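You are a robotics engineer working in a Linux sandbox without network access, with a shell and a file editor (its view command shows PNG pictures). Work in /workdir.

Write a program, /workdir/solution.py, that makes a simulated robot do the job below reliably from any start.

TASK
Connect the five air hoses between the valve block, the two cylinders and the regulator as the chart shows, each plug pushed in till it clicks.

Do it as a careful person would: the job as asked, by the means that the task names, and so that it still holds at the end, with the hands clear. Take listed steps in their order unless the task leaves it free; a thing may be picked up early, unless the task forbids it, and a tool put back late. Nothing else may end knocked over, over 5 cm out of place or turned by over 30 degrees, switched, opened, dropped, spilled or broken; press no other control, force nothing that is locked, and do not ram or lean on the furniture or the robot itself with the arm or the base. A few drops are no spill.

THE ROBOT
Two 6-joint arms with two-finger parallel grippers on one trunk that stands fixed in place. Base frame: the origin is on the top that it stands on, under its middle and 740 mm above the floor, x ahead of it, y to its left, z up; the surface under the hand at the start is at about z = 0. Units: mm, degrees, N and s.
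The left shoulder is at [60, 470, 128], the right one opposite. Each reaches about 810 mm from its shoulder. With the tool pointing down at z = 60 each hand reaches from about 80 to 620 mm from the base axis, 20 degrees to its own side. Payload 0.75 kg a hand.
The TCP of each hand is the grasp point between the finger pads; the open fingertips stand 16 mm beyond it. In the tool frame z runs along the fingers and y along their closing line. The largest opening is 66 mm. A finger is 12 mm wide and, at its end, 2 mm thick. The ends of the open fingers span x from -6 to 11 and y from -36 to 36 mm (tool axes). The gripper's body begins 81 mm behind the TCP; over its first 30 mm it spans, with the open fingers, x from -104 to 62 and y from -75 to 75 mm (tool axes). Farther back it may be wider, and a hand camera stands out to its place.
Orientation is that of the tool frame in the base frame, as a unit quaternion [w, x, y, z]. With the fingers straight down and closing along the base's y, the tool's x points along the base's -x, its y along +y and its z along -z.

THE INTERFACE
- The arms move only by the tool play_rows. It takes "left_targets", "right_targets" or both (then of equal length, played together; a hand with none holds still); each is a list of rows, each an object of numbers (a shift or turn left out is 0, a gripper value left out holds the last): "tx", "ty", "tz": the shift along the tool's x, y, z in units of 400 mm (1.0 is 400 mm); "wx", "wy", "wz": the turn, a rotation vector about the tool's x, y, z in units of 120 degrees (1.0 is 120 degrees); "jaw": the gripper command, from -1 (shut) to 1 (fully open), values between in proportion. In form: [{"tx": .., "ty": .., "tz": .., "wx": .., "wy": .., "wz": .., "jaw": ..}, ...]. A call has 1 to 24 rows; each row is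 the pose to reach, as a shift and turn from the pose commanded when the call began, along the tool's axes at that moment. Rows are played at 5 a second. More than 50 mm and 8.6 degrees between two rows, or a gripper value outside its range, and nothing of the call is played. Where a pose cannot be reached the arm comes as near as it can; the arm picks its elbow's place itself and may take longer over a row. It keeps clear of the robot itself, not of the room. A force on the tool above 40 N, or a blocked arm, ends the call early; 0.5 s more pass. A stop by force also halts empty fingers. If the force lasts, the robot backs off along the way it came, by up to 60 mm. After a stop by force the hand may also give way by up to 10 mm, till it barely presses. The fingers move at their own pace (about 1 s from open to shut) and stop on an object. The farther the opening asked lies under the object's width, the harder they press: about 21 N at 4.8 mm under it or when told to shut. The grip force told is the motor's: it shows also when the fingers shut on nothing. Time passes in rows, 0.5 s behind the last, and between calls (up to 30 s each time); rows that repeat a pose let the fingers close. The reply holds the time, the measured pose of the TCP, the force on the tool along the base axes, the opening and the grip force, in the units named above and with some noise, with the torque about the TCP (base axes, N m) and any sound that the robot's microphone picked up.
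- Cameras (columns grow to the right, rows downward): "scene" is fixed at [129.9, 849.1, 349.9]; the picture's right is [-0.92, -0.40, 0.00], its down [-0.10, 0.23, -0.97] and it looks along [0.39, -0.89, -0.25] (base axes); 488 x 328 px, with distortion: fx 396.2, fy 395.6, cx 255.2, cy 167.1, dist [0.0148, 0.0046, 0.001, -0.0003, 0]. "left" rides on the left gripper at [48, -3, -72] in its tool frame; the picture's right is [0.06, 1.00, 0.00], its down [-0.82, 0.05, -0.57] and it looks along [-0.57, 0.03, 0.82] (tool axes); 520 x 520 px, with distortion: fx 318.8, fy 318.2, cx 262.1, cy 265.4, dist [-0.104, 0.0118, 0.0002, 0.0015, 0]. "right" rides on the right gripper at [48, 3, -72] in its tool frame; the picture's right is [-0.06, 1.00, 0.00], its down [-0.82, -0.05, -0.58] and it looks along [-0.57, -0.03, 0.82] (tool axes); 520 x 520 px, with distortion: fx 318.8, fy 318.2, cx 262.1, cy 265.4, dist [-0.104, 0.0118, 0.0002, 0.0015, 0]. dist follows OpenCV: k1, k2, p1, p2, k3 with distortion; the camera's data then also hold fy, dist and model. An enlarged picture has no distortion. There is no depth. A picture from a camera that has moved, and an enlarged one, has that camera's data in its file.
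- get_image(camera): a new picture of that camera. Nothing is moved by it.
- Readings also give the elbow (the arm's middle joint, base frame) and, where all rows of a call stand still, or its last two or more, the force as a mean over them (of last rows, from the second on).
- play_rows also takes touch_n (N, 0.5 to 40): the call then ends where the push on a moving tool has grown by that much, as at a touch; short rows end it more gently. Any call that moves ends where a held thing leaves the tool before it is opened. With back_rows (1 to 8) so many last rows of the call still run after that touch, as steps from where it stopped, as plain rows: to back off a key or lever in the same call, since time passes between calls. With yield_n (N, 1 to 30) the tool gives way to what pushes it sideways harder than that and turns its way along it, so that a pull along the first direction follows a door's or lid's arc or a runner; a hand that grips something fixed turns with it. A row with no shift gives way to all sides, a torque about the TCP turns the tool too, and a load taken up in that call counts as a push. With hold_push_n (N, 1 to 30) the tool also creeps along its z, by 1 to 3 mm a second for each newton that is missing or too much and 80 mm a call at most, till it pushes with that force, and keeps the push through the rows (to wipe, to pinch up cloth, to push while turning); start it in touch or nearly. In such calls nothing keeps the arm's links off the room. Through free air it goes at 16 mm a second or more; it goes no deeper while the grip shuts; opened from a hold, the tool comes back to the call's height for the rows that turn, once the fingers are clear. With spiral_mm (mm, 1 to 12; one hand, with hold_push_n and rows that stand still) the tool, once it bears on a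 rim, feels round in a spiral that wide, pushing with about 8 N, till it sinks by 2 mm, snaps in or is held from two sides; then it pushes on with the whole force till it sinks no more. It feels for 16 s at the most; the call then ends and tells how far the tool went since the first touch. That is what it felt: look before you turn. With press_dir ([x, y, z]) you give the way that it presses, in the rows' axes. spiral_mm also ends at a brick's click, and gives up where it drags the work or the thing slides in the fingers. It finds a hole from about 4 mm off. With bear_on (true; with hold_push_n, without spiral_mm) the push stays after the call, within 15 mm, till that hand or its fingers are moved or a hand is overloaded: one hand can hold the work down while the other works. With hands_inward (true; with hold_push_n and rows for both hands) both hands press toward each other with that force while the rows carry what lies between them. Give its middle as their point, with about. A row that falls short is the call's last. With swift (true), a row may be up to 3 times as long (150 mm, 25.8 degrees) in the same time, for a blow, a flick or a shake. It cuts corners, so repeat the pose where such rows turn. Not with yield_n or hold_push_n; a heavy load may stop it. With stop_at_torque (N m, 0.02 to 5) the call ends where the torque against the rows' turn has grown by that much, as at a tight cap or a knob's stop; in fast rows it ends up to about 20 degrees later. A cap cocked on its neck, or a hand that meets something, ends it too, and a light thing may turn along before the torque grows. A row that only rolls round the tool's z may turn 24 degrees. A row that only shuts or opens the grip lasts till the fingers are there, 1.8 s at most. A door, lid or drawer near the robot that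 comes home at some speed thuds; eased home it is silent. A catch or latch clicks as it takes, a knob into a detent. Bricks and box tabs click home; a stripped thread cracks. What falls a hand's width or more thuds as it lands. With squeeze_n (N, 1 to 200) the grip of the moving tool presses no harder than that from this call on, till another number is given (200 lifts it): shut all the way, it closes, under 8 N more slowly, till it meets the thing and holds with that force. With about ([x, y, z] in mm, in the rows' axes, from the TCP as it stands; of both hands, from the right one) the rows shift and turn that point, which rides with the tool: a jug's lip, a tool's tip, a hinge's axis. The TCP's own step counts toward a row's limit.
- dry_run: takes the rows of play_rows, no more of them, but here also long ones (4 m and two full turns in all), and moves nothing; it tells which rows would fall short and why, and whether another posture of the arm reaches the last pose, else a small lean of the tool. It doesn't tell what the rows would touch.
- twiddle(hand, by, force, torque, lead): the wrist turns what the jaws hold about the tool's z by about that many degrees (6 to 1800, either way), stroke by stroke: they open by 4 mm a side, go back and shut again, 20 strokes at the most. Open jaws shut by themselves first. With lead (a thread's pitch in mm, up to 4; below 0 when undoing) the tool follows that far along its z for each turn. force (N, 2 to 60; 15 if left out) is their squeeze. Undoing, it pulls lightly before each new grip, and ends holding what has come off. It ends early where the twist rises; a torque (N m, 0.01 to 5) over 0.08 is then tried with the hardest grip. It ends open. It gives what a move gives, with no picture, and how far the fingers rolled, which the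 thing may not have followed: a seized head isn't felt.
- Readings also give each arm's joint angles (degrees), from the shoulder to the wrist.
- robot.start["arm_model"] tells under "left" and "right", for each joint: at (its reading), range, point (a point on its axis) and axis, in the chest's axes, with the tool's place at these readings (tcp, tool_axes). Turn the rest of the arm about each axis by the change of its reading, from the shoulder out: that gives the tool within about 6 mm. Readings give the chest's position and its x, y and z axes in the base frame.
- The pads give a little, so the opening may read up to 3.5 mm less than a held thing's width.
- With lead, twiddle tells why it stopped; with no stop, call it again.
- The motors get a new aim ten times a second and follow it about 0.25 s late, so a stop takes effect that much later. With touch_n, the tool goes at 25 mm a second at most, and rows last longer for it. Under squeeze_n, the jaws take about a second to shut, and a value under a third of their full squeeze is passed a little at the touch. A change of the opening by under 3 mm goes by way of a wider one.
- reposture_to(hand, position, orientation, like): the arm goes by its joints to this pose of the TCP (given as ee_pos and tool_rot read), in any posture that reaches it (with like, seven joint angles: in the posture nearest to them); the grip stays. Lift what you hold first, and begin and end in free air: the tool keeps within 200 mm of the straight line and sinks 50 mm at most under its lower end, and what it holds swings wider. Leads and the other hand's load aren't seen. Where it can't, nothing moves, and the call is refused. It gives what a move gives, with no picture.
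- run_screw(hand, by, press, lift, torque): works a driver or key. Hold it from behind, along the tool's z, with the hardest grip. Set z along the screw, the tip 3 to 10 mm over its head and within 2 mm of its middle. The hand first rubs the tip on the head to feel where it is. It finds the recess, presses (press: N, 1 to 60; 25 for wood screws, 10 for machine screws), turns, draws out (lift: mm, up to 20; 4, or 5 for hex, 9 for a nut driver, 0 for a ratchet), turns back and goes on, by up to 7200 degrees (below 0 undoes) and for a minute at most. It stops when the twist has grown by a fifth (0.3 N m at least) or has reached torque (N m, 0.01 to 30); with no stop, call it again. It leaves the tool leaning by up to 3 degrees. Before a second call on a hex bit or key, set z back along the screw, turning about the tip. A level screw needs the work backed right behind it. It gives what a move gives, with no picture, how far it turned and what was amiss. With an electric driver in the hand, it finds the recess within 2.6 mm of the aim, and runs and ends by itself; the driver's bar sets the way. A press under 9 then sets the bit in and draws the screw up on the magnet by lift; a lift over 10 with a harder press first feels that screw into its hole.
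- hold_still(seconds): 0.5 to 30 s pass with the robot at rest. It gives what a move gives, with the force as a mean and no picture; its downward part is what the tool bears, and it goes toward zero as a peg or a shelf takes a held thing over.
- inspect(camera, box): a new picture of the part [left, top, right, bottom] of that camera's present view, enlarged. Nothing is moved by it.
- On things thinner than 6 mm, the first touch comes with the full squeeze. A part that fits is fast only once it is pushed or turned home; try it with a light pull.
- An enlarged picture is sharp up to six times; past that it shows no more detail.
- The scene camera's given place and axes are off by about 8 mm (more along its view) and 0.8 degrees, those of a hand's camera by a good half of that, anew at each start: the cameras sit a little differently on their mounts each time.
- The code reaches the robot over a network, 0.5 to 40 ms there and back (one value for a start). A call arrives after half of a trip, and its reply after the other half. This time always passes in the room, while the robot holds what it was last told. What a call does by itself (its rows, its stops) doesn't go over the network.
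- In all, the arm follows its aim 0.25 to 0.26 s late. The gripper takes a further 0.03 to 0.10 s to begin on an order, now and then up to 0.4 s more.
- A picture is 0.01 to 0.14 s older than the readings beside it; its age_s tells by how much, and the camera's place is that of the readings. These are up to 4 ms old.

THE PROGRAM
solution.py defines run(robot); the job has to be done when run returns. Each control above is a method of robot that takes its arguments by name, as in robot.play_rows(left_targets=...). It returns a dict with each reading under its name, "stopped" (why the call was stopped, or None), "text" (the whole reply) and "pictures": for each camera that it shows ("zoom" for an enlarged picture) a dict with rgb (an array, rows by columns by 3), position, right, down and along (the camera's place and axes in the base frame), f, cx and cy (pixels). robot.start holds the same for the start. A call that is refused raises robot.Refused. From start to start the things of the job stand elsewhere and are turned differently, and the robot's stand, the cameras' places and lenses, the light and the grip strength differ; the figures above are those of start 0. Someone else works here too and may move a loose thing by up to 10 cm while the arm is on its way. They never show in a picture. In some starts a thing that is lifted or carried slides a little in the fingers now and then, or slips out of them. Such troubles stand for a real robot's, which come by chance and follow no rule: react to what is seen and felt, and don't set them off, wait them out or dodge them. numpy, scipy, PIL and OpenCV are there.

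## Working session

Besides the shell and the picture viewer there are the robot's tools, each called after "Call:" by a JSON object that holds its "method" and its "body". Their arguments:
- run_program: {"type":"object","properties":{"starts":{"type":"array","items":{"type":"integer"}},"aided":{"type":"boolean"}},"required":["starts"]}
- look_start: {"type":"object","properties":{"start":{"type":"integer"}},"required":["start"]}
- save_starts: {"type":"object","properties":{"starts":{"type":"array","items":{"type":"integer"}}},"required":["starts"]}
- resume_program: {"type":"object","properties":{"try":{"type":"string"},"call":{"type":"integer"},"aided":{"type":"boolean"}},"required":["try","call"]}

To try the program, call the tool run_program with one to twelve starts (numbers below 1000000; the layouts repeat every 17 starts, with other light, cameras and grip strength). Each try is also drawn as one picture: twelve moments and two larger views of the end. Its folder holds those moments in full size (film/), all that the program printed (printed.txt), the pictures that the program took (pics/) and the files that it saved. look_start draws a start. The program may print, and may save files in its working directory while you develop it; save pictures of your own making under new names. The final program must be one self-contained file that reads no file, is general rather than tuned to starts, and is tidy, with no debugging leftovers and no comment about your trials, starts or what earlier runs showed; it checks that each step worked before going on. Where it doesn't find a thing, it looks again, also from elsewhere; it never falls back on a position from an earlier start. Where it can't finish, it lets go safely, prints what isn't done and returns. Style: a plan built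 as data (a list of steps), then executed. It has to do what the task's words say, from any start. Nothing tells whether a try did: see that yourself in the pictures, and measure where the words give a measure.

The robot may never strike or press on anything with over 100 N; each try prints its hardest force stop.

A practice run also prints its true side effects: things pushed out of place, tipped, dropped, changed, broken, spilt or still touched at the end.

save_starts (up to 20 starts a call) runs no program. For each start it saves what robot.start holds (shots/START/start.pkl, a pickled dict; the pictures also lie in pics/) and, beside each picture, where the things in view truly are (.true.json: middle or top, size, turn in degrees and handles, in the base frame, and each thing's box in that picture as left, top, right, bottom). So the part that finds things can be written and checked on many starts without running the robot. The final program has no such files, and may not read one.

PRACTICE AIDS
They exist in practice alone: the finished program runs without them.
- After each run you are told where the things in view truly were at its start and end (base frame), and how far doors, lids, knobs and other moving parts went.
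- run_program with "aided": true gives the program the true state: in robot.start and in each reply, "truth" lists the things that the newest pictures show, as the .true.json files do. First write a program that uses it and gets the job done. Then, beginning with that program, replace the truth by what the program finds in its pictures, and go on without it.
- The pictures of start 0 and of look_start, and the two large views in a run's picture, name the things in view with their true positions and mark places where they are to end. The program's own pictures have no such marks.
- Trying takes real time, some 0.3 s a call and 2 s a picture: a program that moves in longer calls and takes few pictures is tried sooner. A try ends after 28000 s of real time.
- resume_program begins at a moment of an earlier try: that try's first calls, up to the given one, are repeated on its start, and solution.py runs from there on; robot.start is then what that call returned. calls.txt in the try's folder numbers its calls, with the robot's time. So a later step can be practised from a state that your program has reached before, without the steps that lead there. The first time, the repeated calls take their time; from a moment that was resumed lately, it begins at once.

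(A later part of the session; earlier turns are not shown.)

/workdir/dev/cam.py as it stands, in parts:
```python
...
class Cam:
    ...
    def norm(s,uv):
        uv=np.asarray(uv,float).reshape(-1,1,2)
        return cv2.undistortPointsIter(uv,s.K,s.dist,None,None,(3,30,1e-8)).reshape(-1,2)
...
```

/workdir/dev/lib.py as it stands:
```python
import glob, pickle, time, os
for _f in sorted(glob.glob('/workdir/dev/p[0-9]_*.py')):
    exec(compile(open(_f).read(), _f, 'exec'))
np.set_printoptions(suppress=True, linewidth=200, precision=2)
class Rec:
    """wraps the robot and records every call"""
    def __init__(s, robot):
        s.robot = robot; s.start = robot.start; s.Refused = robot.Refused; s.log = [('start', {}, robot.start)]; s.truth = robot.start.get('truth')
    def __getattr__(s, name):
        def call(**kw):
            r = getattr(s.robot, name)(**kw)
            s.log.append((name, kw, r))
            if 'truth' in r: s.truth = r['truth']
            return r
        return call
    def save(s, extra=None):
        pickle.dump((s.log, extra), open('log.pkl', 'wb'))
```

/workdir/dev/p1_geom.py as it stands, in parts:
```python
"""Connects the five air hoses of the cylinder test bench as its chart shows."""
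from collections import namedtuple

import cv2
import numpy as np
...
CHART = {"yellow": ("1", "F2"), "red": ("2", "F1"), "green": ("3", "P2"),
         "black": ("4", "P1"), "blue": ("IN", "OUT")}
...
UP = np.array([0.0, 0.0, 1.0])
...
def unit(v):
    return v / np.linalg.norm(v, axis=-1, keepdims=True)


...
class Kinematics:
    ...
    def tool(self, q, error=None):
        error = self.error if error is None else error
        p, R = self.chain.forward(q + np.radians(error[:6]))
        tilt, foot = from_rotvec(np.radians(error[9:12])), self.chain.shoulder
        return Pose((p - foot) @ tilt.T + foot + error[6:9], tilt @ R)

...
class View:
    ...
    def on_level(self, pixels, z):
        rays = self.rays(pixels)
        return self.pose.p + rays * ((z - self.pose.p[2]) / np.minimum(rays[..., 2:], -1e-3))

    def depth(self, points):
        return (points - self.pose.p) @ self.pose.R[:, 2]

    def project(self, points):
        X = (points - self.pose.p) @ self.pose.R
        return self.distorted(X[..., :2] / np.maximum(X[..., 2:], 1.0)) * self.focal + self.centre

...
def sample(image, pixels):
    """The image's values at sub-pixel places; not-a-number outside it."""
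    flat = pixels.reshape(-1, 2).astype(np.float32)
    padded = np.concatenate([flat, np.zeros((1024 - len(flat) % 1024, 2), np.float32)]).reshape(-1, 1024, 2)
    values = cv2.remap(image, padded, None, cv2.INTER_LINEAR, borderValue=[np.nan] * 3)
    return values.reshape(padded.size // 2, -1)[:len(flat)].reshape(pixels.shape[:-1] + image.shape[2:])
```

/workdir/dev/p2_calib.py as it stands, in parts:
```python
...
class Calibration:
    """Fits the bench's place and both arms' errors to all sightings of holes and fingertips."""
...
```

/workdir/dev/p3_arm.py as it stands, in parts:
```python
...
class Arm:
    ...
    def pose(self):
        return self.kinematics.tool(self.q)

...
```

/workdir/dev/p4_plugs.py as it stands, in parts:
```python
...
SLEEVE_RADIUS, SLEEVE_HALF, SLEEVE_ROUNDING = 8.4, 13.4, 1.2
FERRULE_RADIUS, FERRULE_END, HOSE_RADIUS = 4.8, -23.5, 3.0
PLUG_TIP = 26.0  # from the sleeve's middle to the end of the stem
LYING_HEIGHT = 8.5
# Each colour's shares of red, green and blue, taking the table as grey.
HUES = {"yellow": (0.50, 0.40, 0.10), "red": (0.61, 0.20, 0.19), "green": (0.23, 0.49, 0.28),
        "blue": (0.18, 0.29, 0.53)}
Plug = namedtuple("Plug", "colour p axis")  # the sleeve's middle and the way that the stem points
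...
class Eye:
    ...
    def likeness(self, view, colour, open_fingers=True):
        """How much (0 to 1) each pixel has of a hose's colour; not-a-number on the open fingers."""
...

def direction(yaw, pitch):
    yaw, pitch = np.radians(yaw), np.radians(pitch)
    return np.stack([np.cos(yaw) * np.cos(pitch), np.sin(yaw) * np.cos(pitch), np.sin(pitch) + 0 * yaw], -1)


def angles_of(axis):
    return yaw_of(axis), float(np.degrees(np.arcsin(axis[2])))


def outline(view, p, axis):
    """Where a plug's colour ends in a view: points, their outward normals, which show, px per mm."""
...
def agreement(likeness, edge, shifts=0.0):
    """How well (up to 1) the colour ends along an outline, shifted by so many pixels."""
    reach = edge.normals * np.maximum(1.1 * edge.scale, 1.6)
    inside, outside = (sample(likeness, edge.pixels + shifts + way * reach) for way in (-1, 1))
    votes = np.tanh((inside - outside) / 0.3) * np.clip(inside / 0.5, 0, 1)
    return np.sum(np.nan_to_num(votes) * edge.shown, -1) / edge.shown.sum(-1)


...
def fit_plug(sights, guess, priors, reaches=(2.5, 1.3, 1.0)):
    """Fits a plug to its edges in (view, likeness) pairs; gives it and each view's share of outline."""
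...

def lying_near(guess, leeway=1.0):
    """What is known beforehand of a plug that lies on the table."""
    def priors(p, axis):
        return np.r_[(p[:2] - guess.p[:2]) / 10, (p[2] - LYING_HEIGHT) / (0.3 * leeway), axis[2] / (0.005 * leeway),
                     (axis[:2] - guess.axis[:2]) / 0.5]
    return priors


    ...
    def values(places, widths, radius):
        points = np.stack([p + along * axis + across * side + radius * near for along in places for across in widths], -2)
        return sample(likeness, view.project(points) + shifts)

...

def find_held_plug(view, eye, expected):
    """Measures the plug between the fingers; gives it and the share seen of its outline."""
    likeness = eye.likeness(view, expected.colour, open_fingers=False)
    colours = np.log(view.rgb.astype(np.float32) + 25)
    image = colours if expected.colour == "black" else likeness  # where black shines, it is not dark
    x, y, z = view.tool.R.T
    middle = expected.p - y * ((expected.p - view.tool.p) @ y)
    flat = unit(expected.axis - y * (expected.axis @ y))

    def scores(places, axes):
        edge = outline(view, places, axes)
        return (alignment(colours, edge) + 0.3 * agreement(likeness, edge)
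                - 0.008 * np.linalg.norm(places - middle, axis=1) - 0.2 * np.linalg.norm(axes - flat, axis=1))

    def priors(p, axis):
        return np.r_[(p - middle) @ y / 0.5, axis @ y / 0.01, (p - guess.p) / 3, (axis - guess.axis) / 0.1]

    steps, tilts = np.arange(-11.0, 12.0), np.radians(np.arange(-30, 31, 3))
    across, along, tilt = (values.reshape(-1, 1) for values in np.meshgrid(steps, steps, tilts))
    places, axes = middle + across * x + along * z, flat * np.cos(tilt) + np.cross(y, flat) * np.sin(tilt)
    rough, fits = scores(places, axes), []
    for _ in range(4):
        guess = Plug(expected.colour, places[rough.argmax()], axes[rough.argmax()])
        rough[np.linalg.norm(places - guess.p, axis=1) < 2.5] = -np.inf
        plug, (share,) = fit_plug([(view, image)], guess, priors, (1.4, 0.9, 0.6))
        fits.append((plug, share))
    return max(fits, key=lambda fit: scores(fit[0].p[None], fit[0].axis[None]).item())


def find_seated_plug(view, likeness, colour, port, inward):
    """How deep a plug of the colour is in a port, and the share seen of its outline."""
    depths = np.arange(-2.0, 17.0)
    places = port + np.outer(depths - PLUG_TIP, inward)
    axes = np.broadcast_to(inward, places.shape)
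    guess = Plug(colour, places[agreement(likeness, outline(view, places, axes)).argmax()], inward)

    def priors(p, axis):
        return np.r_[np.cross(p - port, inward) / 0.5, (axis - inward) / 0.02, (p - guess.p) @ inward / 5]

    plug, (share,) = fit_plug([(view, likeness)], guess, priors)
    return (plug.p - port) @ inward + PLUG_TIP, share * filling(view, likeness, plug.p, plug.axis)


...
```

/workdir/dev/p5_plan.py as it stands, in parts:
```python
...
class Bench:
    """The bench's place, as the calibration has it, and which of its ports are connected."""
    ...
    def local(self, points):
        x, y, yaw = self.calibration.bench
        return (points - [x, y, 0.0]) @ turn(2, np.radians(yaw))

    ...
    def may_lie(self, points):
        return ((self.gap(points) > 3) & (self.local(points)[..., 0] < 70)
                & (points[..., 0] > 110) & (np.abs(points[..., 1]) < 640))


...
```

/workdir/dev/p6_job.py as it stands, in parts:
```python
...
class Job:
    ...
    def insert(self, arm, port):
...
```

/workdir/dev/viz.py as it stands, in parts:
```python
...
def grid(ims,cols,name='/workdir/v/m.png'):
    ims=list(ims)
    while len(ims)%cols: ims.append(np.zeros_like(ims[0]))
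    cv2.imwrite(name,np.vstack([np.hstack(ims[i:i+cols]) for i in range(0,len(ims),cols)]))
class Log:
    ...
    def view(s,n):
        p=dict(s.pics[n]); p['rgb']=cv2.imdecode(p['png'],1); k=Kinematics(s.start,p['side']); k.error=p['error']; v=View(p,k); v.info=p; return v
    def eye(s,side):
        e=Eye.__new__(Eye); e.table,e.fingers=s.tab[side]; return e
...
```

View /workdir/v/m.png

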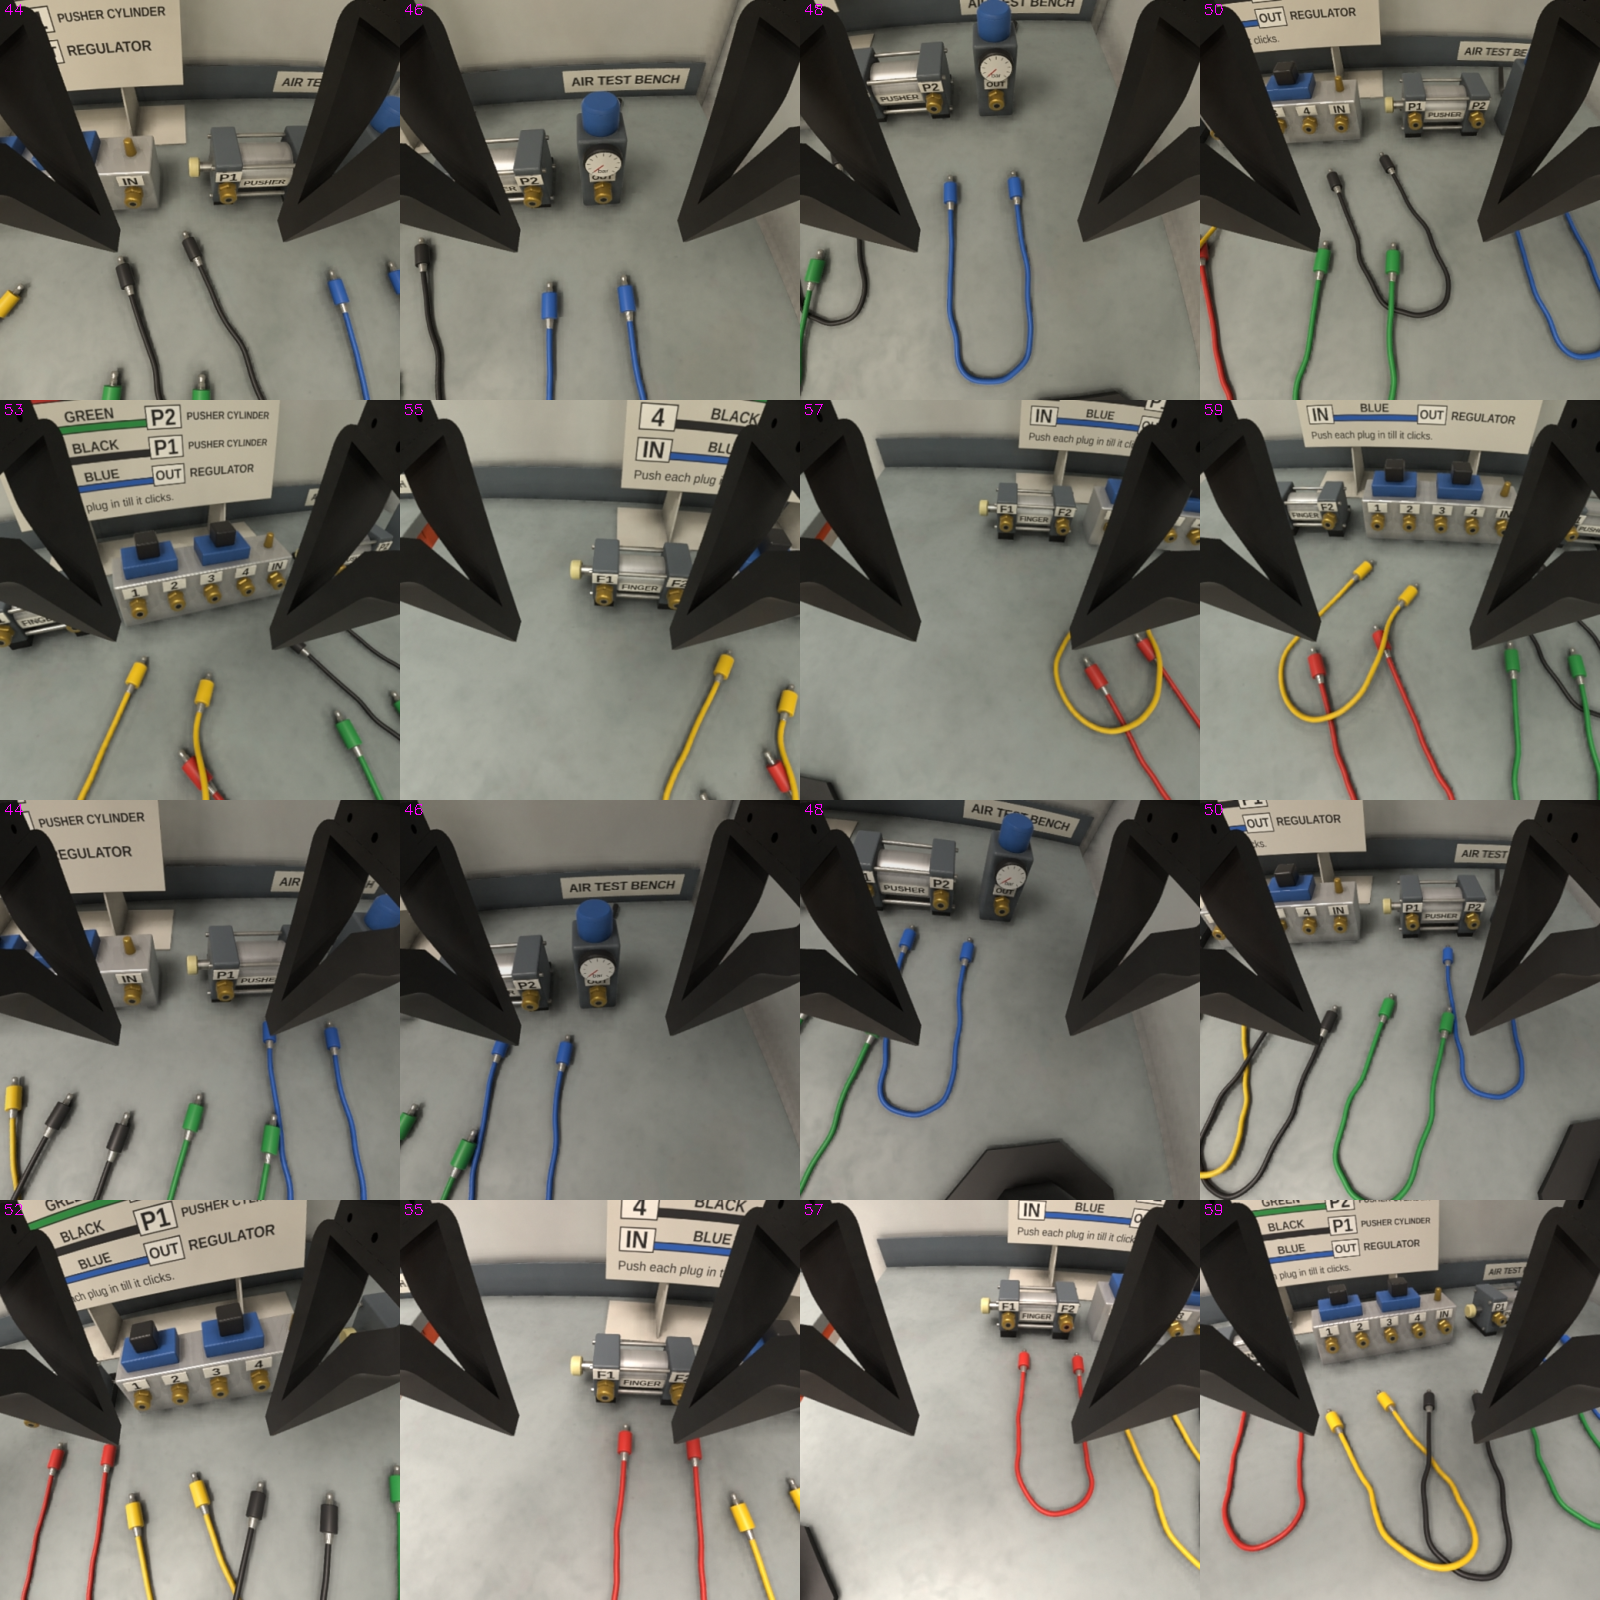

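```bash
cd /workdir; cat > dev/t5.py <<'E'
import sys; sys.path.insert(0,'/workdir/dev')
from viz import *
from itertools import permutations
def cover(eye,view,colour):
    like=eye.likeness(view,colour)
    if colour=='black':
        like=np.nan_to_num(like)
        size=lambda mm:cv2.getStructuringElement(cv2.MORPH_ELLIPSE,(int(mm*view.focal[0]/view.pose.p[2])//2*2+1,)*2)
        like=cv2.morphologyEx(cv2.morphologyEx(like,cv2.MORPH_CLOSE,size(4)),cv2.MORPH_TOPHAT,size(40))
        like=np.where(eye.fingers,np.nan,like).astype(np.float32)
    return like
def crossings(view,layers,may):
    ways=direction(np.arange(0.0,180.0,7.5),0.0)[:,None,None]
    steps=np.linspace(-1,1,21)[:,None]
    lines=np.concatenate([half*steps*ways+bend*(half*steps)**2*np.cross(UP,ways) for half,bend in ((14,0),(14,.012),(14,-.012),(26,0))],1).reshape(-1,21,3)
    ends=np.abs(steps[:,0])>0.55
    for upper,lower in permutations(CHART,2):
        near=cv2.dilate((layers[lower]>0.5).astype(np.uint8),np.ones((9,9)))>0
        px=np.argwhere(near&(layers[upper]>0.55)&(layers[lower]<0.2))[::2,::-1]
        places=view.on_level(px,5.0); ok=may(places); places=places[ok]; px=px[ok]
        if not len(places): continue
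        line=view.project(places[:,None,None]+lines)
        below,above=sample(layers[lower],line),sample(layers[upper],line)
        hit=((below[...,ends].min(-1)>0.45)&((below+above)[...,8:13].min(-1)>0.4)).any(1)
        if hit.any(): yield upper,lower,places[hit],px[hit]
if __name__=='__main__':
  ims=[]
  for s in sys.argv[1].split(','):
    L=Log('014_start'+s); ns=[n for n in L.pics if L.pics[n].get('survey')]; T={}; t=time.time()
    for n in ns:
        v=L.view(n)
        if v.tool.p[0]>330: continue
        e=L.eye(v.info['side']); c=Calibration({}); c.bench=v.info['bench']; b=Bench(c)
        layers={k:cover(e,v,k) for k in CHART}; im=v.rgb[...,::-1].copy()
        for u,l,P,px in crossings(v,layers,lambda P:b.may_lie(P)&(b.local(P)[:,0]<-20)):
            T[u[:3]+'>'+l[:3]]=T.get(u[:3]+'>'+l[:3],[])+[len(P)]; im[px[:,1],px[:,0]]=(255,0,255)
        ims.append(cv2.resize(np.rot90(im,2)[170:].copy(),(390,262)))
    print(s,T,round(time.time()-t,1))
  grid(ims[:24],4)
E
python3 dev/t5.py 0,4,8,9,10,7,2,3,5,6
```

```text
0 {'gre>bla': [146, 77, 59], 'gre>blu': [2, 3], 'bla>gre': [40, 72, 38], 'bla>blu': [30, 1], 'blu>gre': [14, 26], 'blu>bla': [68], 'yel>bla': [18, 44], 'bla>yel': [68, 63], 'red>bla': [1], 'bla>red': [18]} 5.1
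4 {'gre>bla': [17, 17], 'bla>gre': [32, 54], 'bla>blu': [25], 'blu>bla': [4], 'yel>bla': [3, 1, 15], 'bla>yel': [3, 3, 56], 'yel>red': [17, 34], 'red>yel': [81, 97], 'bla>red': [6, 12]} 4.6
8 {'gre>bla': [86, 26, 1], 'gre>blu': [55, 54], 'bla>gre': [45, 34], 'bla>blu': [4, 15], 'blu>bla': [105, 37], 'yel>bla': [13, 18], 'bla>yel': [4, 5, 24], 'blu>gre': [7], 'bla>red': [32, 55], 'red>bla': [3]} 4.9
9 {'gre>bla': [34, 1], 'bla>gre': [26, 4], 'bla>blu': [30, 1], 'blu>gre': [19, 14], 'blu>bla': [60], 'bla>yel': [7, 3, 36], 'yel>red': [46, 48], 'red>yel': [50, 52], 'bla>red': [9, 56], 'yel>bla': [34], 'red>bla': [29]} 4.5
10 {'gre>bla': [11, 10], 'bla>gre': [20, 34], 'bla>blu': [45], 'blu>bla': [13], 'yel>bla': [7, 53], 'gre>blu': [4], 'bla>yel': [36, 90], 'red>bla': [3], 'bla>red': [39]} 3.2
7 {'gre>bla': [16, 85, 34], 'bla>gre': [20, 40, 5], 'bla>blu': [83], 'blu>bla': [38], 'red>bla': [5, 1, 2], 'bla>red': [4, 17, 10], 'yel>red': [30, 36], 'red>yel': [8, 6], 'bla>yel': [10, 42], 'yel>bla': [1]} 4.4
2 {'gre>bla': [36, 1], 'bla>gre': [83, 8], 'bla>blu': [58], 'blu>bla': [12], 'yel>bla': [6, 18], 'bla>yel': [78, 5, 36], 'bla>red': [2, 45], 'red>bla': [5]} 3.8
3 {'gre>bla': [61, 111, 36], 'bla>gre': [8, 45, 12], 'bla>blu': [107, 1], 'blu>bla': [27], 'red>bla': [19, 12], 'bla>red': [26, 26], 'yel>red': [60, 57], 'red>yel': [13, 12], 'bla>yel': [3, 41], 'yel>bla': [14]} 4.5
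5 {'gre>bla': [68, 8, 21], 'bla>gre': [50, 56, 2], 'bla>blu': [67, 1], 'blu>bla': [16], 'bla>yel': [6, 41], 'bla>red': [27, 3], 'yel>bla': [1]} 3.2
6 {'gre>bla': [34, 68, 40], 'bla>gre': [52, 84], 'bla>blu': [34], 'blu>bla': [6], 'yel>bla': [4], 'bla>yel': [6, 27], 'bla>red': [24, 30]} 3.8
```

View /workdir/v/m.png

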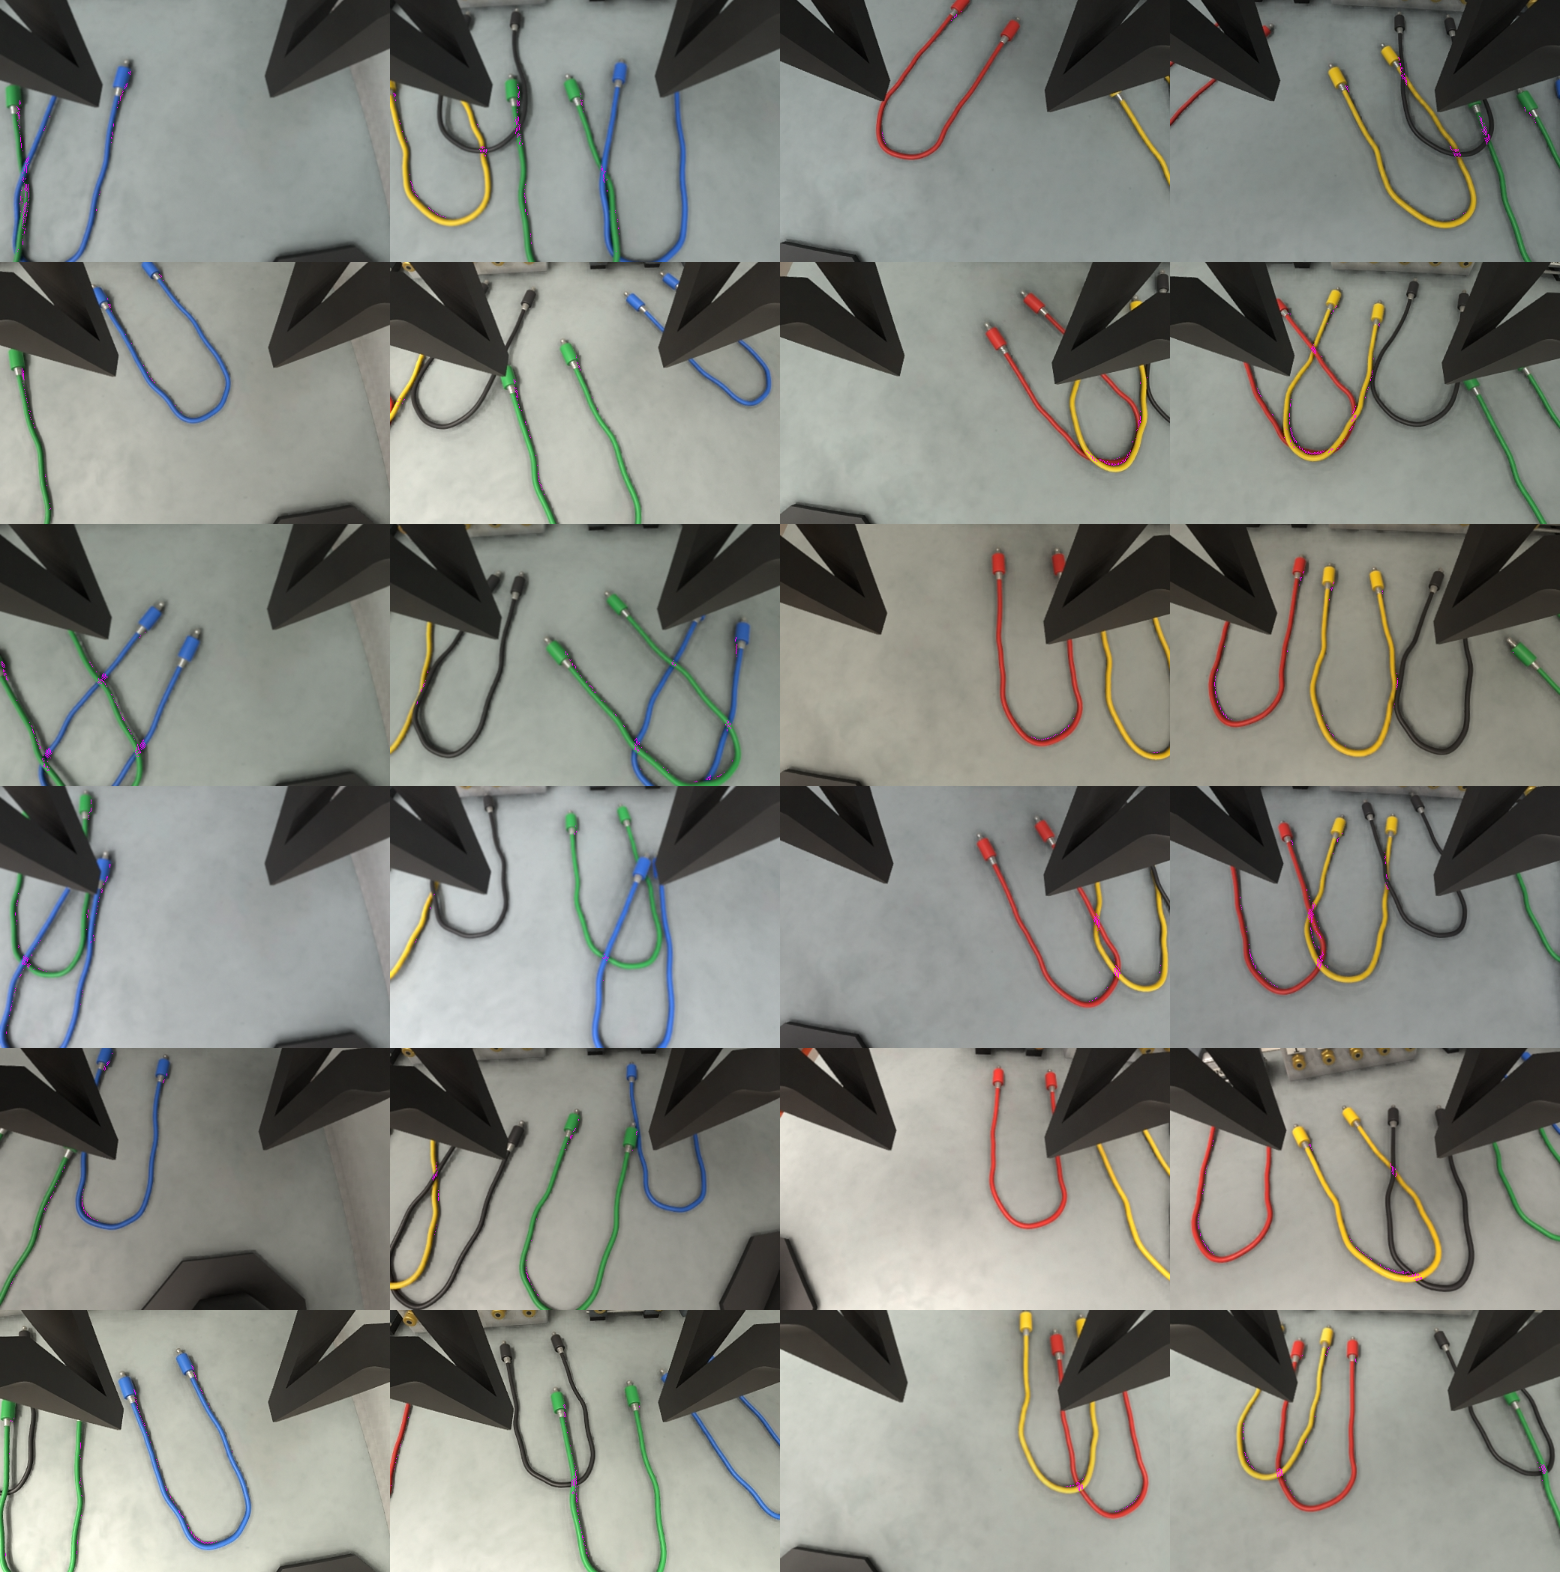

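```bash
cd /workdir; python3 - <<'E'
s=open('dev/p4_plugs.py').read()
def between(a,b): return s[s.index(a):s.index(b)]
head=s[:s.index('def lying_near')]
held=between('def find_held_plug','def find_seated_plug')
head=head.replace('''def direction(yaw, pitch):''','''def disk(width):
    return cv2.getStructuringElement(cv2.MORPH_ELLIPSE, (int(width) // 2 * 2 + 1,) * 2)


class Sight:
    """A view of the table with the fingers open, taken apart by the hoses' colours."""

    def __init__(self, view, eye):
        self.view, self.unseen = view, np.where(eye.fingers, np.nan, 0).astype(np.float32)
        self.scale = view.focal[0] / (1.1 * view.pose.p[2])  # px per mm, about
        self.likeness = {colour: eye.likeness(view, colour) for colour in CHART}
        self.hoses = {colour: np.nan_to_num(self.likeness[colour]) for colour in CHART}
        dark = cv2.morphologyEx(self.hoses["black"], cv2.MORPH_CLOSE, disk(4 * self.scale))
        dark = np.clip(cv2.morphologyEx(dark, cv2.MORPH_TOPHAT, np.ones((int(30 * self.scale),) * 2)) / 0.4 - 0.6, 0, 1)
        coloured = np.max([self.hoses[colour] for colour in HUES], axis=0)
        shaded = np.clip(2.5 * cv2.dilate(coloured, disk(9 * self.scale)) - 0.5, 0, 1)
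        self.hoses["black"] = dark * (1 - shaded)
        self.cover = {colour: np.max([dark] + [self.hoses[other] for other in HUES if other != colour], axis=0)
                      for colour in HUES}  # what may hide a hose
        self.cover["black"] = shaded

    def odds(self, colour):
        """For each pixel: above zero in the middle of the hose, far below on the bare table."""
        there = cv2.GaussianBlur(self.hoses[colour], (0, 0), 1.5 * self.scale) - 0.4
        return np.where(there > 0, there, there * (2.5 - 2.4 * self.cover[colour])) + self.unseen


def direction(yaw, pitch):''')
new='''def near_plug(guess, height_leeway, tilt_leeway):
    """What is known of a plug beforehand: that it is near a guess."""
    def priors(p, axis):
        return np.r_[(p - guess.p) / [10, 10, height_leeway], (axis - guess.axis) / [0.5, 0.5, tilt_leeway]]
    return priors


def sleeve_pixels(sight, colour):
    """Pixels where the colour is about as thick as a sleeve, the thickest first."""
    view, blobs = sight.view, []
    for level, gap in ((0.75, 0), (0.55, 0), (0.35, 0), (0.55, 10)):
        mask = cv2.morphologyEx((sight.likeness[colour] > level).astype(np.uint8), cv2.MORPH_CLOSE, disk(gap * sight.scale))
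        thickness = cv2.distanceTransform(mask, cv2.DIST_L2, 5)
        peaks = np.argwhere((thickness >= 2.5) & (thickness == cv2.dilate(thickness, np.ones((7, 7)))))
        depths = view.depth(view.on_level(peaks[:, ::-1], LYING_HEIGHT))
        radii = thickness[tuple(peaks.T)] * depths / view.focal[0]
        likely = (radii > 4.2) & (radii < 18) & (depths < 480)
        blobs.append(peaks[likely][np.argsort(-radii[likely]), ::-1])
    return np.concatenate(blobs)


def filling(sight, colour, p, axis, shifts=0.0):
    """How well (up to 1) a plug's sleeve is filled with the colour, and its steel ferrule is not."""
    side = unit(np.cross(axis, sight.view.pose.p - p))
    near = np.cross(side, axis)

    def pixels(places, widths, radius):
        points = np.stack([p + along * axis + across * side + radius * near for along in places for across in widths], -2)
        return sight.view.project(points) + shifts

    on_sleeve, on_ferrule = pixels((-9, -3, 3, 9), (-5, 0, 5), 6.0), pixels((-17, -19, -21), (-1.5, 1.5), 3.5)
    sleeve = np.nan_to_num(sample(sight.likeness[colour], on_sleeve))
    ferrule = np.nan_to_num(sample(sight.likeness[colour], on_ferrule), nan=0.5)
    bare = np.clip((sleeve.mean(-1) - ferrule.mean(-1)) / 0.4, 0.2, 1)
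    hidden = np.nan_to_num(sample(sight.cover[colour], on_sleeve))
    return np.clip(np.maximum(sleeve / 0.4, 0.8 * hidden), 0, 1).mean(-1) ** 2 * bare


def confirm_plug(sights, guess, priors):
    """Fits a plug to the sights; gives it and, for each of them, how sure (up to 1) it is there."""
    plug, shares = fit_plug([(sight.view, sight.likeness[guess.colour]) for sight in sights], guess, priors)
    sureness = []
    for sight, share in zip(sights, shares):
        edge = outline(sight.view, plug.p, plug.axis)
        inside = (edge.pixels - edge.normals * edge.scale * 1.5)[edge.shown]
        hidden = np.mean((sample(sight.cover[plug.colour], inside) > 0.6) & (sample(sight.likeness[plug.colour], inside) < 0.3))
        sureness.append(min(share / max(1 - hidden, 0.65), 1.0) * filling(sight, plug.colour, plug.p, plug.axis))
    return plug, sureness


def trace_hose(sights, colour, start, way, length):
    """Follows a hose from a point on it as far as it shows; gives its points and how well it showed."""
    maps = [(sight.view, sight.odds(colour)) for sight in sights]
    turns = np.array([(yaw, pitch) for yaw in (-20, -10, -4, 0, 4, 10, 20) for pitch in (-8, 0, 8)], float)
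    bending = np.sum((turns / [36, 25]) ** 2, axis=1)
    paths, angles, scores = start[None, None], np.array([angles_of(way)]), np.zeros(1)
    best = (paths[0], 0.0)
    for _ in range(int(length / TRACE_STEP)):
        angles = (angles[:, None] + turns).reshape(-1, 2)
        before = np.repeat(np.arange(len(paths)), len(turns))
        points = paths[before, -1] + TRACE_STEP * direction(*angles.T)
        angles[points[:, 2] < HOSE_RADIUS, 1] = 0.0
        points[:, 2] = np.maximum(points[:, 2], HOSE_RADIUS)
        odds = np.array([sample(image, view.project(points)) for view, image in maps])
        gains = np.nansum(odds, 0) / np.sqrt(np.maximum(np.isfinite(odds).sum(0), 1)) - 0.03 - points[:, 2] / 600
        scores = (scores[:, None] - bending).ravel() + gains
        order = np.argsort(-scores)[:2500]
        _, first = np.unique(np.round(np.c_[points, angles][order] / [2, 2, 4, 10, 16]), axis=0, return_index=True)
        kept = order[np.sort(first)[:300]]
        paths, angles, scores = np.concatenate([paths[before[kept]], points[kept, None]], 1), angles[kept], scores[kept]
        if scores[0] > best[1]:
            best = (paths[0], scores[0])
        elif scores[0] < best[1] - 8:
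            break
    return best


def trace_from(sights, plug, length):
    return trace_hose(sights, plug.colour, plug.p + FERRULE_END * plug.axis, -plug.axis, length)


def facing_forward(sights, plug):
    """The plug, turned so that it points away from its hose; in doubt, toward the bench."""
    both = [plug, plug._replace(axis=-plug.axis)]
    return max(both, key=lambda plug: trace_from(sights, plug, 36.0)[1] + 0.3 * plug.axis[0])


def find_plugs(sight, colour, may_lie):
    """The loose plugs of a colour in a sight, on the table or raised, each with how sure it is."""
    view, found = sight.view, []
    shifts = np.array([(x, y, 0) for x in np.arange(-10.5, 11, 1.5) for y in np.arange(-10.5, 11, 1.5)])
    axes, pixels = direction(np.arange(-180, 180, 7.5), 0.0), sleeve_pixels(sight, colour)
    for height, leeways, doubt in ((LYING_HEIGHT, (0.3, 0.005), 0.0), (35.0, (8.0, 0.1), 0.12)):
        places, tried = view.on_level(pixels, height), []
        for place in places[may_lie(places)]:
            if len(tried) == 20 or any(np.linalg.norm(place - other) < 8 for other in tried):
                continue
            tried.append(place)
            moved = (view.project(place + shifts) - view.project(place))[:, None, None]
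            middles = np.broadcast_to(place, axes.shape)
            scores = (agreement(sight.likeness[colour], outline(view, middles, axes), moved)
                      * filling(sight, colour, middles, axes, moved))
            i, j = np.unravel_index(scores.argmax(), scores.shape)
            if scores[i, j] > 0.2:
                guess = facing_forward([sight], Plug(colour, place + shifts[i], axes[j]))
                plug, (sureness,) = confirm_plug([sight], guess, near_plug(guess, *leeways))
                if sureness - doubt > 0.35 and plug.p[2] > LYING_HEIGHT - 3:
                    found.append((plug, sureness - doubt))
    return best_apart(found, lambda p: view.on_level(view.project(p), LYING_HEIGHT))


def best_apart(found, place=lambda p: p):
    """Of (plug, sureness) pairs, the best one at each place, the best first."""
    found = sorted(found, key=lambda entry: -entry[1])
    return [(plug, sureness) for i, (plug, sureness) in enumerate(found)
            if all(np.linalg.norm(place(plug.p) - place(other.p)) > 15 for other, _ in found[:i])]


def locate_plug(sights, view, seen):
    """Places a plug that was seen in one view by all sights; gives it and how sure it is."""
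    heights, tilts = (values.ravel() for values in np.meshgrid(np.arange(LYING_HEIGHT, 80, 2.5), np.arange(-40, 41, 8)))
    ray = seen.p - view.pose.p
    places = view.pose.p + np.outer((heights - view.pose.p[2]) / ray[2], ray)
    upright = unit(np.cross(np.cross(seen.axis, ray), seen.axis))  # turning toward this keeps the look in that view
    axes = np.outer(np.cos(np.radians(tilts)), seen.axis) + np.outer(np.sin(np.radians(tilts)), upright)
    scores = np.mean([agreement(sight.likeness[seen.colour], outline(sight.view, places, axes)) for sight in sights], 0)
    best = (scores - 0.1 * np.abs(axes[:, 2])).argmax()
    guess = facing_forward(sights, Plug(seen.colour, places[best], axes[best]))
    plug, sureness = confirm_plug(sights, guess, near_plug(guess, 2.0, 0.04))
    return plug, np.mean(sorted(sureness)[-2:])


'''+held+'''def find_seated_plug(sight, colour, port, inward):
    """How deep a plug of the colour is in a port, and how sure it is there."""
    depths = np.arange(-2.0, 17.0)
    places = port + np.outer(depths - PLUG_TIP, inward)
    axes = np.broadcast_to(inward, places.shape)
    guess = Plug(colour, places[agreement(sight.likeness[colour], outline(sight.view, places, axes)).argmax()], inward)

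    def priors(p, axis):
        return np.r_[np.cross(p - port, inward) / 0.5, (axis - inward) / 0.02, (p - guess.p) @ inward / 5]

    plug, (sureness,) = confirm_plug([sight], guess, priors)
    return (plug.p - port) @ inward + PLUG_TIP, sureness


def paint_over(image, view, start, end, radius, value):
    """Sets the pixels that show a cylinder."""
    axis = unit(end - start)
    side = unit(np.cross(UP, axis))
    angles = np.radians(np.arange(0, 360, 30))[:, None]
    ring = radius * (side * np.cos(angles) + np.cross(axis, side) * np.sin(angles))
    points = np.concatenate([start + ring, end + ring])
    if view.depth(points).min() > 20:
        cv2.fillConvexPoly(image, cv2.convexHull(np.round(view.project(points)).astype(np.int32)), value)


def lying_under(sights, hoses):
    """For each pair (lower, upper) of traced hoses, the foremost place where the one lies on the other."""
    fine = {colour: np.linspace(points[:-1], points[1:], 3, endpoint=False).reshape(-1, 3) for colour, points in hoses.items()}
    crossings = {}
    for lower, upper in permutations(hoses, 2):
        near = np.linalg.norm(fine[lower][:, None, :2] - fine[upper][:, :2], axis=2).min(1, initial=np.inf) < 4
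        points = fine[lower][near]
        signs = [sample(sight.likeness[upper], pixels) - 0.3 if lower == "black" else
                 0.3 - sample(sight.likeness[lower], pixels)
                 for sight in sights for pixels in [sight.view.project(points)]]
        hidden = np.nansum(np.clip(signs, -0.3, 0.3), 0) > 0.1
        if hidden.any():
            crossings[lower, upper] = max(points[hidden], key=lambda point: point[0])
    return crossings


class Clutter:
    """Whatever the sights show round a plug, apart from that plug and the beginning of its hose."""

    def __init__(self, sights, plug, hose):
        self.layers = []
        for sight in sights:
            layers = {colour: np.clip(sight.hoses[colour] / 0.15 - 2.3, 0, 1) for colour in CHART}
            for layer in (layers[plug.colour], layers["black"]):
                paint_over(layer, sight.view, plug.p - 15 * plug.axis, plug.p + 15 * plug.axis, SLEEVE_RADIUS + 2, 0.0)
                paint_over(layer, sight.view, plug.p - 30 * plug.axis, plug.p + PLUG_TIP * plug.axis, 6.5, 0.0)
            for start, end in zip(hose[:-2], hose[2:]):
                paint_over(layers[plug.colour], sight.view, start, end, 6.0, 0.0)
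            self.layers.append((sight.view, [layer + sight.unseen for layer in layers.values()]))

    def share(self, p, axis, length, width, heights):
        """How much of a level patch is taken at any of some heights; what is out of sight counts a little."""
        along, across = np.meshgrid(np.linspace(-0.5, 0.5, 9) * length, np.linspace(-0.5, 0.5, 17) * width)
        flat = unit(axis * [1, 1, 0])
        patch = p * [1, 1, 0] + along[..., None] * flat + across[..., None] * np.cross(UP, flat)
        points = patch[..., None, :] + np.outer(heights, UP)
        seen = [[sample(layer, view.project(points)) for layer in layers] for view, layers in self.layers]
        return np.nan_to_num(np.fmin.reduce(seen, axis=0).max(0), nan=0.08).max(-1).mean()
'''
head=head.replace('LYING_HEIGHT = 8.5\n','LYING_HEIGHT = 8.5\nTRACE_STEP = 6.0\n')
open('dev/p4_plugs.py','w').write(head+new)
s=open('dev/p1_geom.py').read(); open('dev/p1_geom.py','w').write(s.replace('from collections import namedtuple\n','from collections import namedtuple\nfrom itertools import permutations\n'))
E
cat > dev/t5.py <<'E'
import sys; sys.path.insert(0,'/workdir/dev')
from viz import *
COL={'red':(0,0,255),'yellow':(0,200,255),'green':(0,170,0),'blue':(255,80,0),'black':(0,0,0)}
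ims=[]
for s in sys.argv[1].split(','):
    L=Log('014_start'+s); ns=[n for n in L.pics if L.pics[n].get('survey')]; t=time.time()
    V=[L.view(n) for n in ns]; S=[Sight(v,L.eye(v.info['side'])) for v in V if v.tool.p[0]<330]
    c=Calibration({}); c.bench=V[0].info['bench']; b=Bench(c); H={}; im=np.full((230,480,3),230,np.uint8); xy=lambda p:(int(230-p[1]/2),int(280-p[0]/2)); out=[]
    for col in CHART:
        F=best_apart([f for g in S for f in find_plugs(g,col,b.may_lie)])
        if not F: print('none',col); continue
        H[col],sc=trace_from(S,F[0][0],620)
        out.append(f"{col[:3]} {[round(f[1],2) for f in F]} L{6*len(H[col])} z{H[col][:,2].max():.0f}")
        cv2.polylines(im,[np.array([xy(p) for p in H[col]])],False,COL[col],2)
        for p,_ in F: cv2.circle(im,xy(p.p),5,COL[col],1)
    X=lying_under(S,H)
    for (l,u),p in X.items(): cv2.circle(im,xy(p),6,COL[u],-1)
    cv2.putText(im,s,(3,18),0,.7,(255,0,255),2); ims.append(im)
    print(s,' | '.join(out).replace('np.float64',''),[u[:3]+'>'+l[:3] for l,u in X],round(time.time()-t,1))
grid(ims,3)
E
python3 dev/t5.py 0,2,3,4,5,6,7,8,9,10
```

```text
0 yel [(0.91), (0.86), (0.46)] L486 z8 | red [(0.91), (0.86)] L486 z8 | gre [(0.97), (0.89)] L174 z10 | bla [(1.0), (0.98), (0.51), (0.5), (0.5), (0.46), (0.44), (0.44), (0.42), (0.4), (0.4), (0.39), (0.38), (0.37), (0.37), (0.36), (0.36)] L378 z273 | blu [(1.0), (0.89)] L486 z10 ['bla>yel', 'blu>gre', 'gre>blu'] 46.1
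2 yel [(0.91), (0.66)] L480 z8 | red [(1.0), (1.0)] L486 z8 | gre [(0.91), (0.91)] L486 z8 | bla [(1.0), (1.0), (0.63), (0.55), (0.51), (0.5), (0.49), (0.47), (0.46), (0.43), (0.39), (0.39), (0.38), (0.38), (0.36), (0.36)] L384 z276 | blu [(0.86), (0.86)] L480 z8 ['bla>yel'] 47.3
3 yel [(0.91), (0.86)] L486 z22 | red [(1.0), (0.9)] L126 z8 | gre [(1.0), (0.86)] L126 z8 | bla [(1.0), (0.95), (0.54), (0.52), (0.51), (0.49), (0.46), (0.43), (0.41), (0.38), (0.38), (0.35), (0.35)] L486 z9 | blu [(0.86), (0.86)] L480 z8 ['yel>red', 'gre>bla'] 56.0
4 yel [(0.95), (0.95)] L486 z10 | red [(1.0), (1.0)] L480 z8 | gre [(0.86)] L186 z8 | bla [(1.0), (0.91), (0.55), (0.54), (0.49), (0.44), (0.44), (0.43), (0.42), (0.4)] L486 z18 | blu [(0.9), (0.86)] L480 z8 ['red>yel', 'yel>red'] 45.7
5 yel [(0.86), (0.86)] L486 z8 | red [(0.91), (0.86)] L480 z8 | gre [(0.86), (0.83)] L168 z8 | bla [(0.95), (0.91), (0.54), (0.47), (0.47), (0.46), (0.45), (0.44), (0.43), (0.41), (0.36)] L624 z13 | blu [(0.91), (0.91)] L480 z8 ['bla>gre'] 49.9
6 yel [(0.91), (0.91)] L480 z8 | red [(0.86), (0.86)] L480 z8 | gre [(0.91), (0.91)] L486 z10 | bla [(1.0), (0.98), (0.61), (0.52), (0.5), (0.44), (0.42), (0.4), (0.38), (0.36)] L486 z9 | blu [(0.86), (0.86)] L480 z8 ['gre>bla'] 48.7
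7 yel [(1.0), (0.91), (0.83)] L480 z8 | red [(0.93), (0.86)] L480 z8 | gre [(0.86), (0.86)] L186 z8 | bla [(1.0), (1.0), (0.59), (0.58), (0.5), (0.47), (0.46), (0.46), (0.42), (0.37), (0.36), (0.36)] L486 z9 | blu [(0.86), (0.86)] L480 z8 ['yel>red'] 47.4
8 yel [(0.95), (0.91)] L486 z8 | red [(0.95), (0.86)] L480 z8 | gre [(1.0), (0.86)] L480 z10 | bla [(0.95), (0.89), (0.56), (0.52), (0.5), (0.49), (0.47), (0.46), (0.44), (0.41), (0.39), (0.37), (0.36), (0.36)] L624 z77 | blu [(1.0), (1.0)] L450 z277 ['gre>blu'] 43.6
9 yel [(1.0), (0.95), (0.88)] L486 z14 | red [(1.0), (0.88)] L480 z9 | gre [(0.98), (0.91)] L480 z9 | bla [(1.0), (0.93), (0.61), (0.56), (0.53), (0.47), (0.46), (0.43), (0.4), (0.38), (0.36)] L378 z276 | blu [(0.89)] L192 z9 ['red>yel', 'yel>red', 'blu>gre'] 53.0
10 yel [(1.0), (0.95), (0.86), (0.36)] L480 z8 | red [(1.0), (0.98)] L486 z8 | gre [(0.91), (0.89)] L480 z8 | bla [(1.0), (0.59), (0.57), (0.54), (0.52), (0.51), (0.5), (0.42)] L486 z9 | blu [(1.0), (0.91)] L486 z8 ['yel>bla'] 48.8
```

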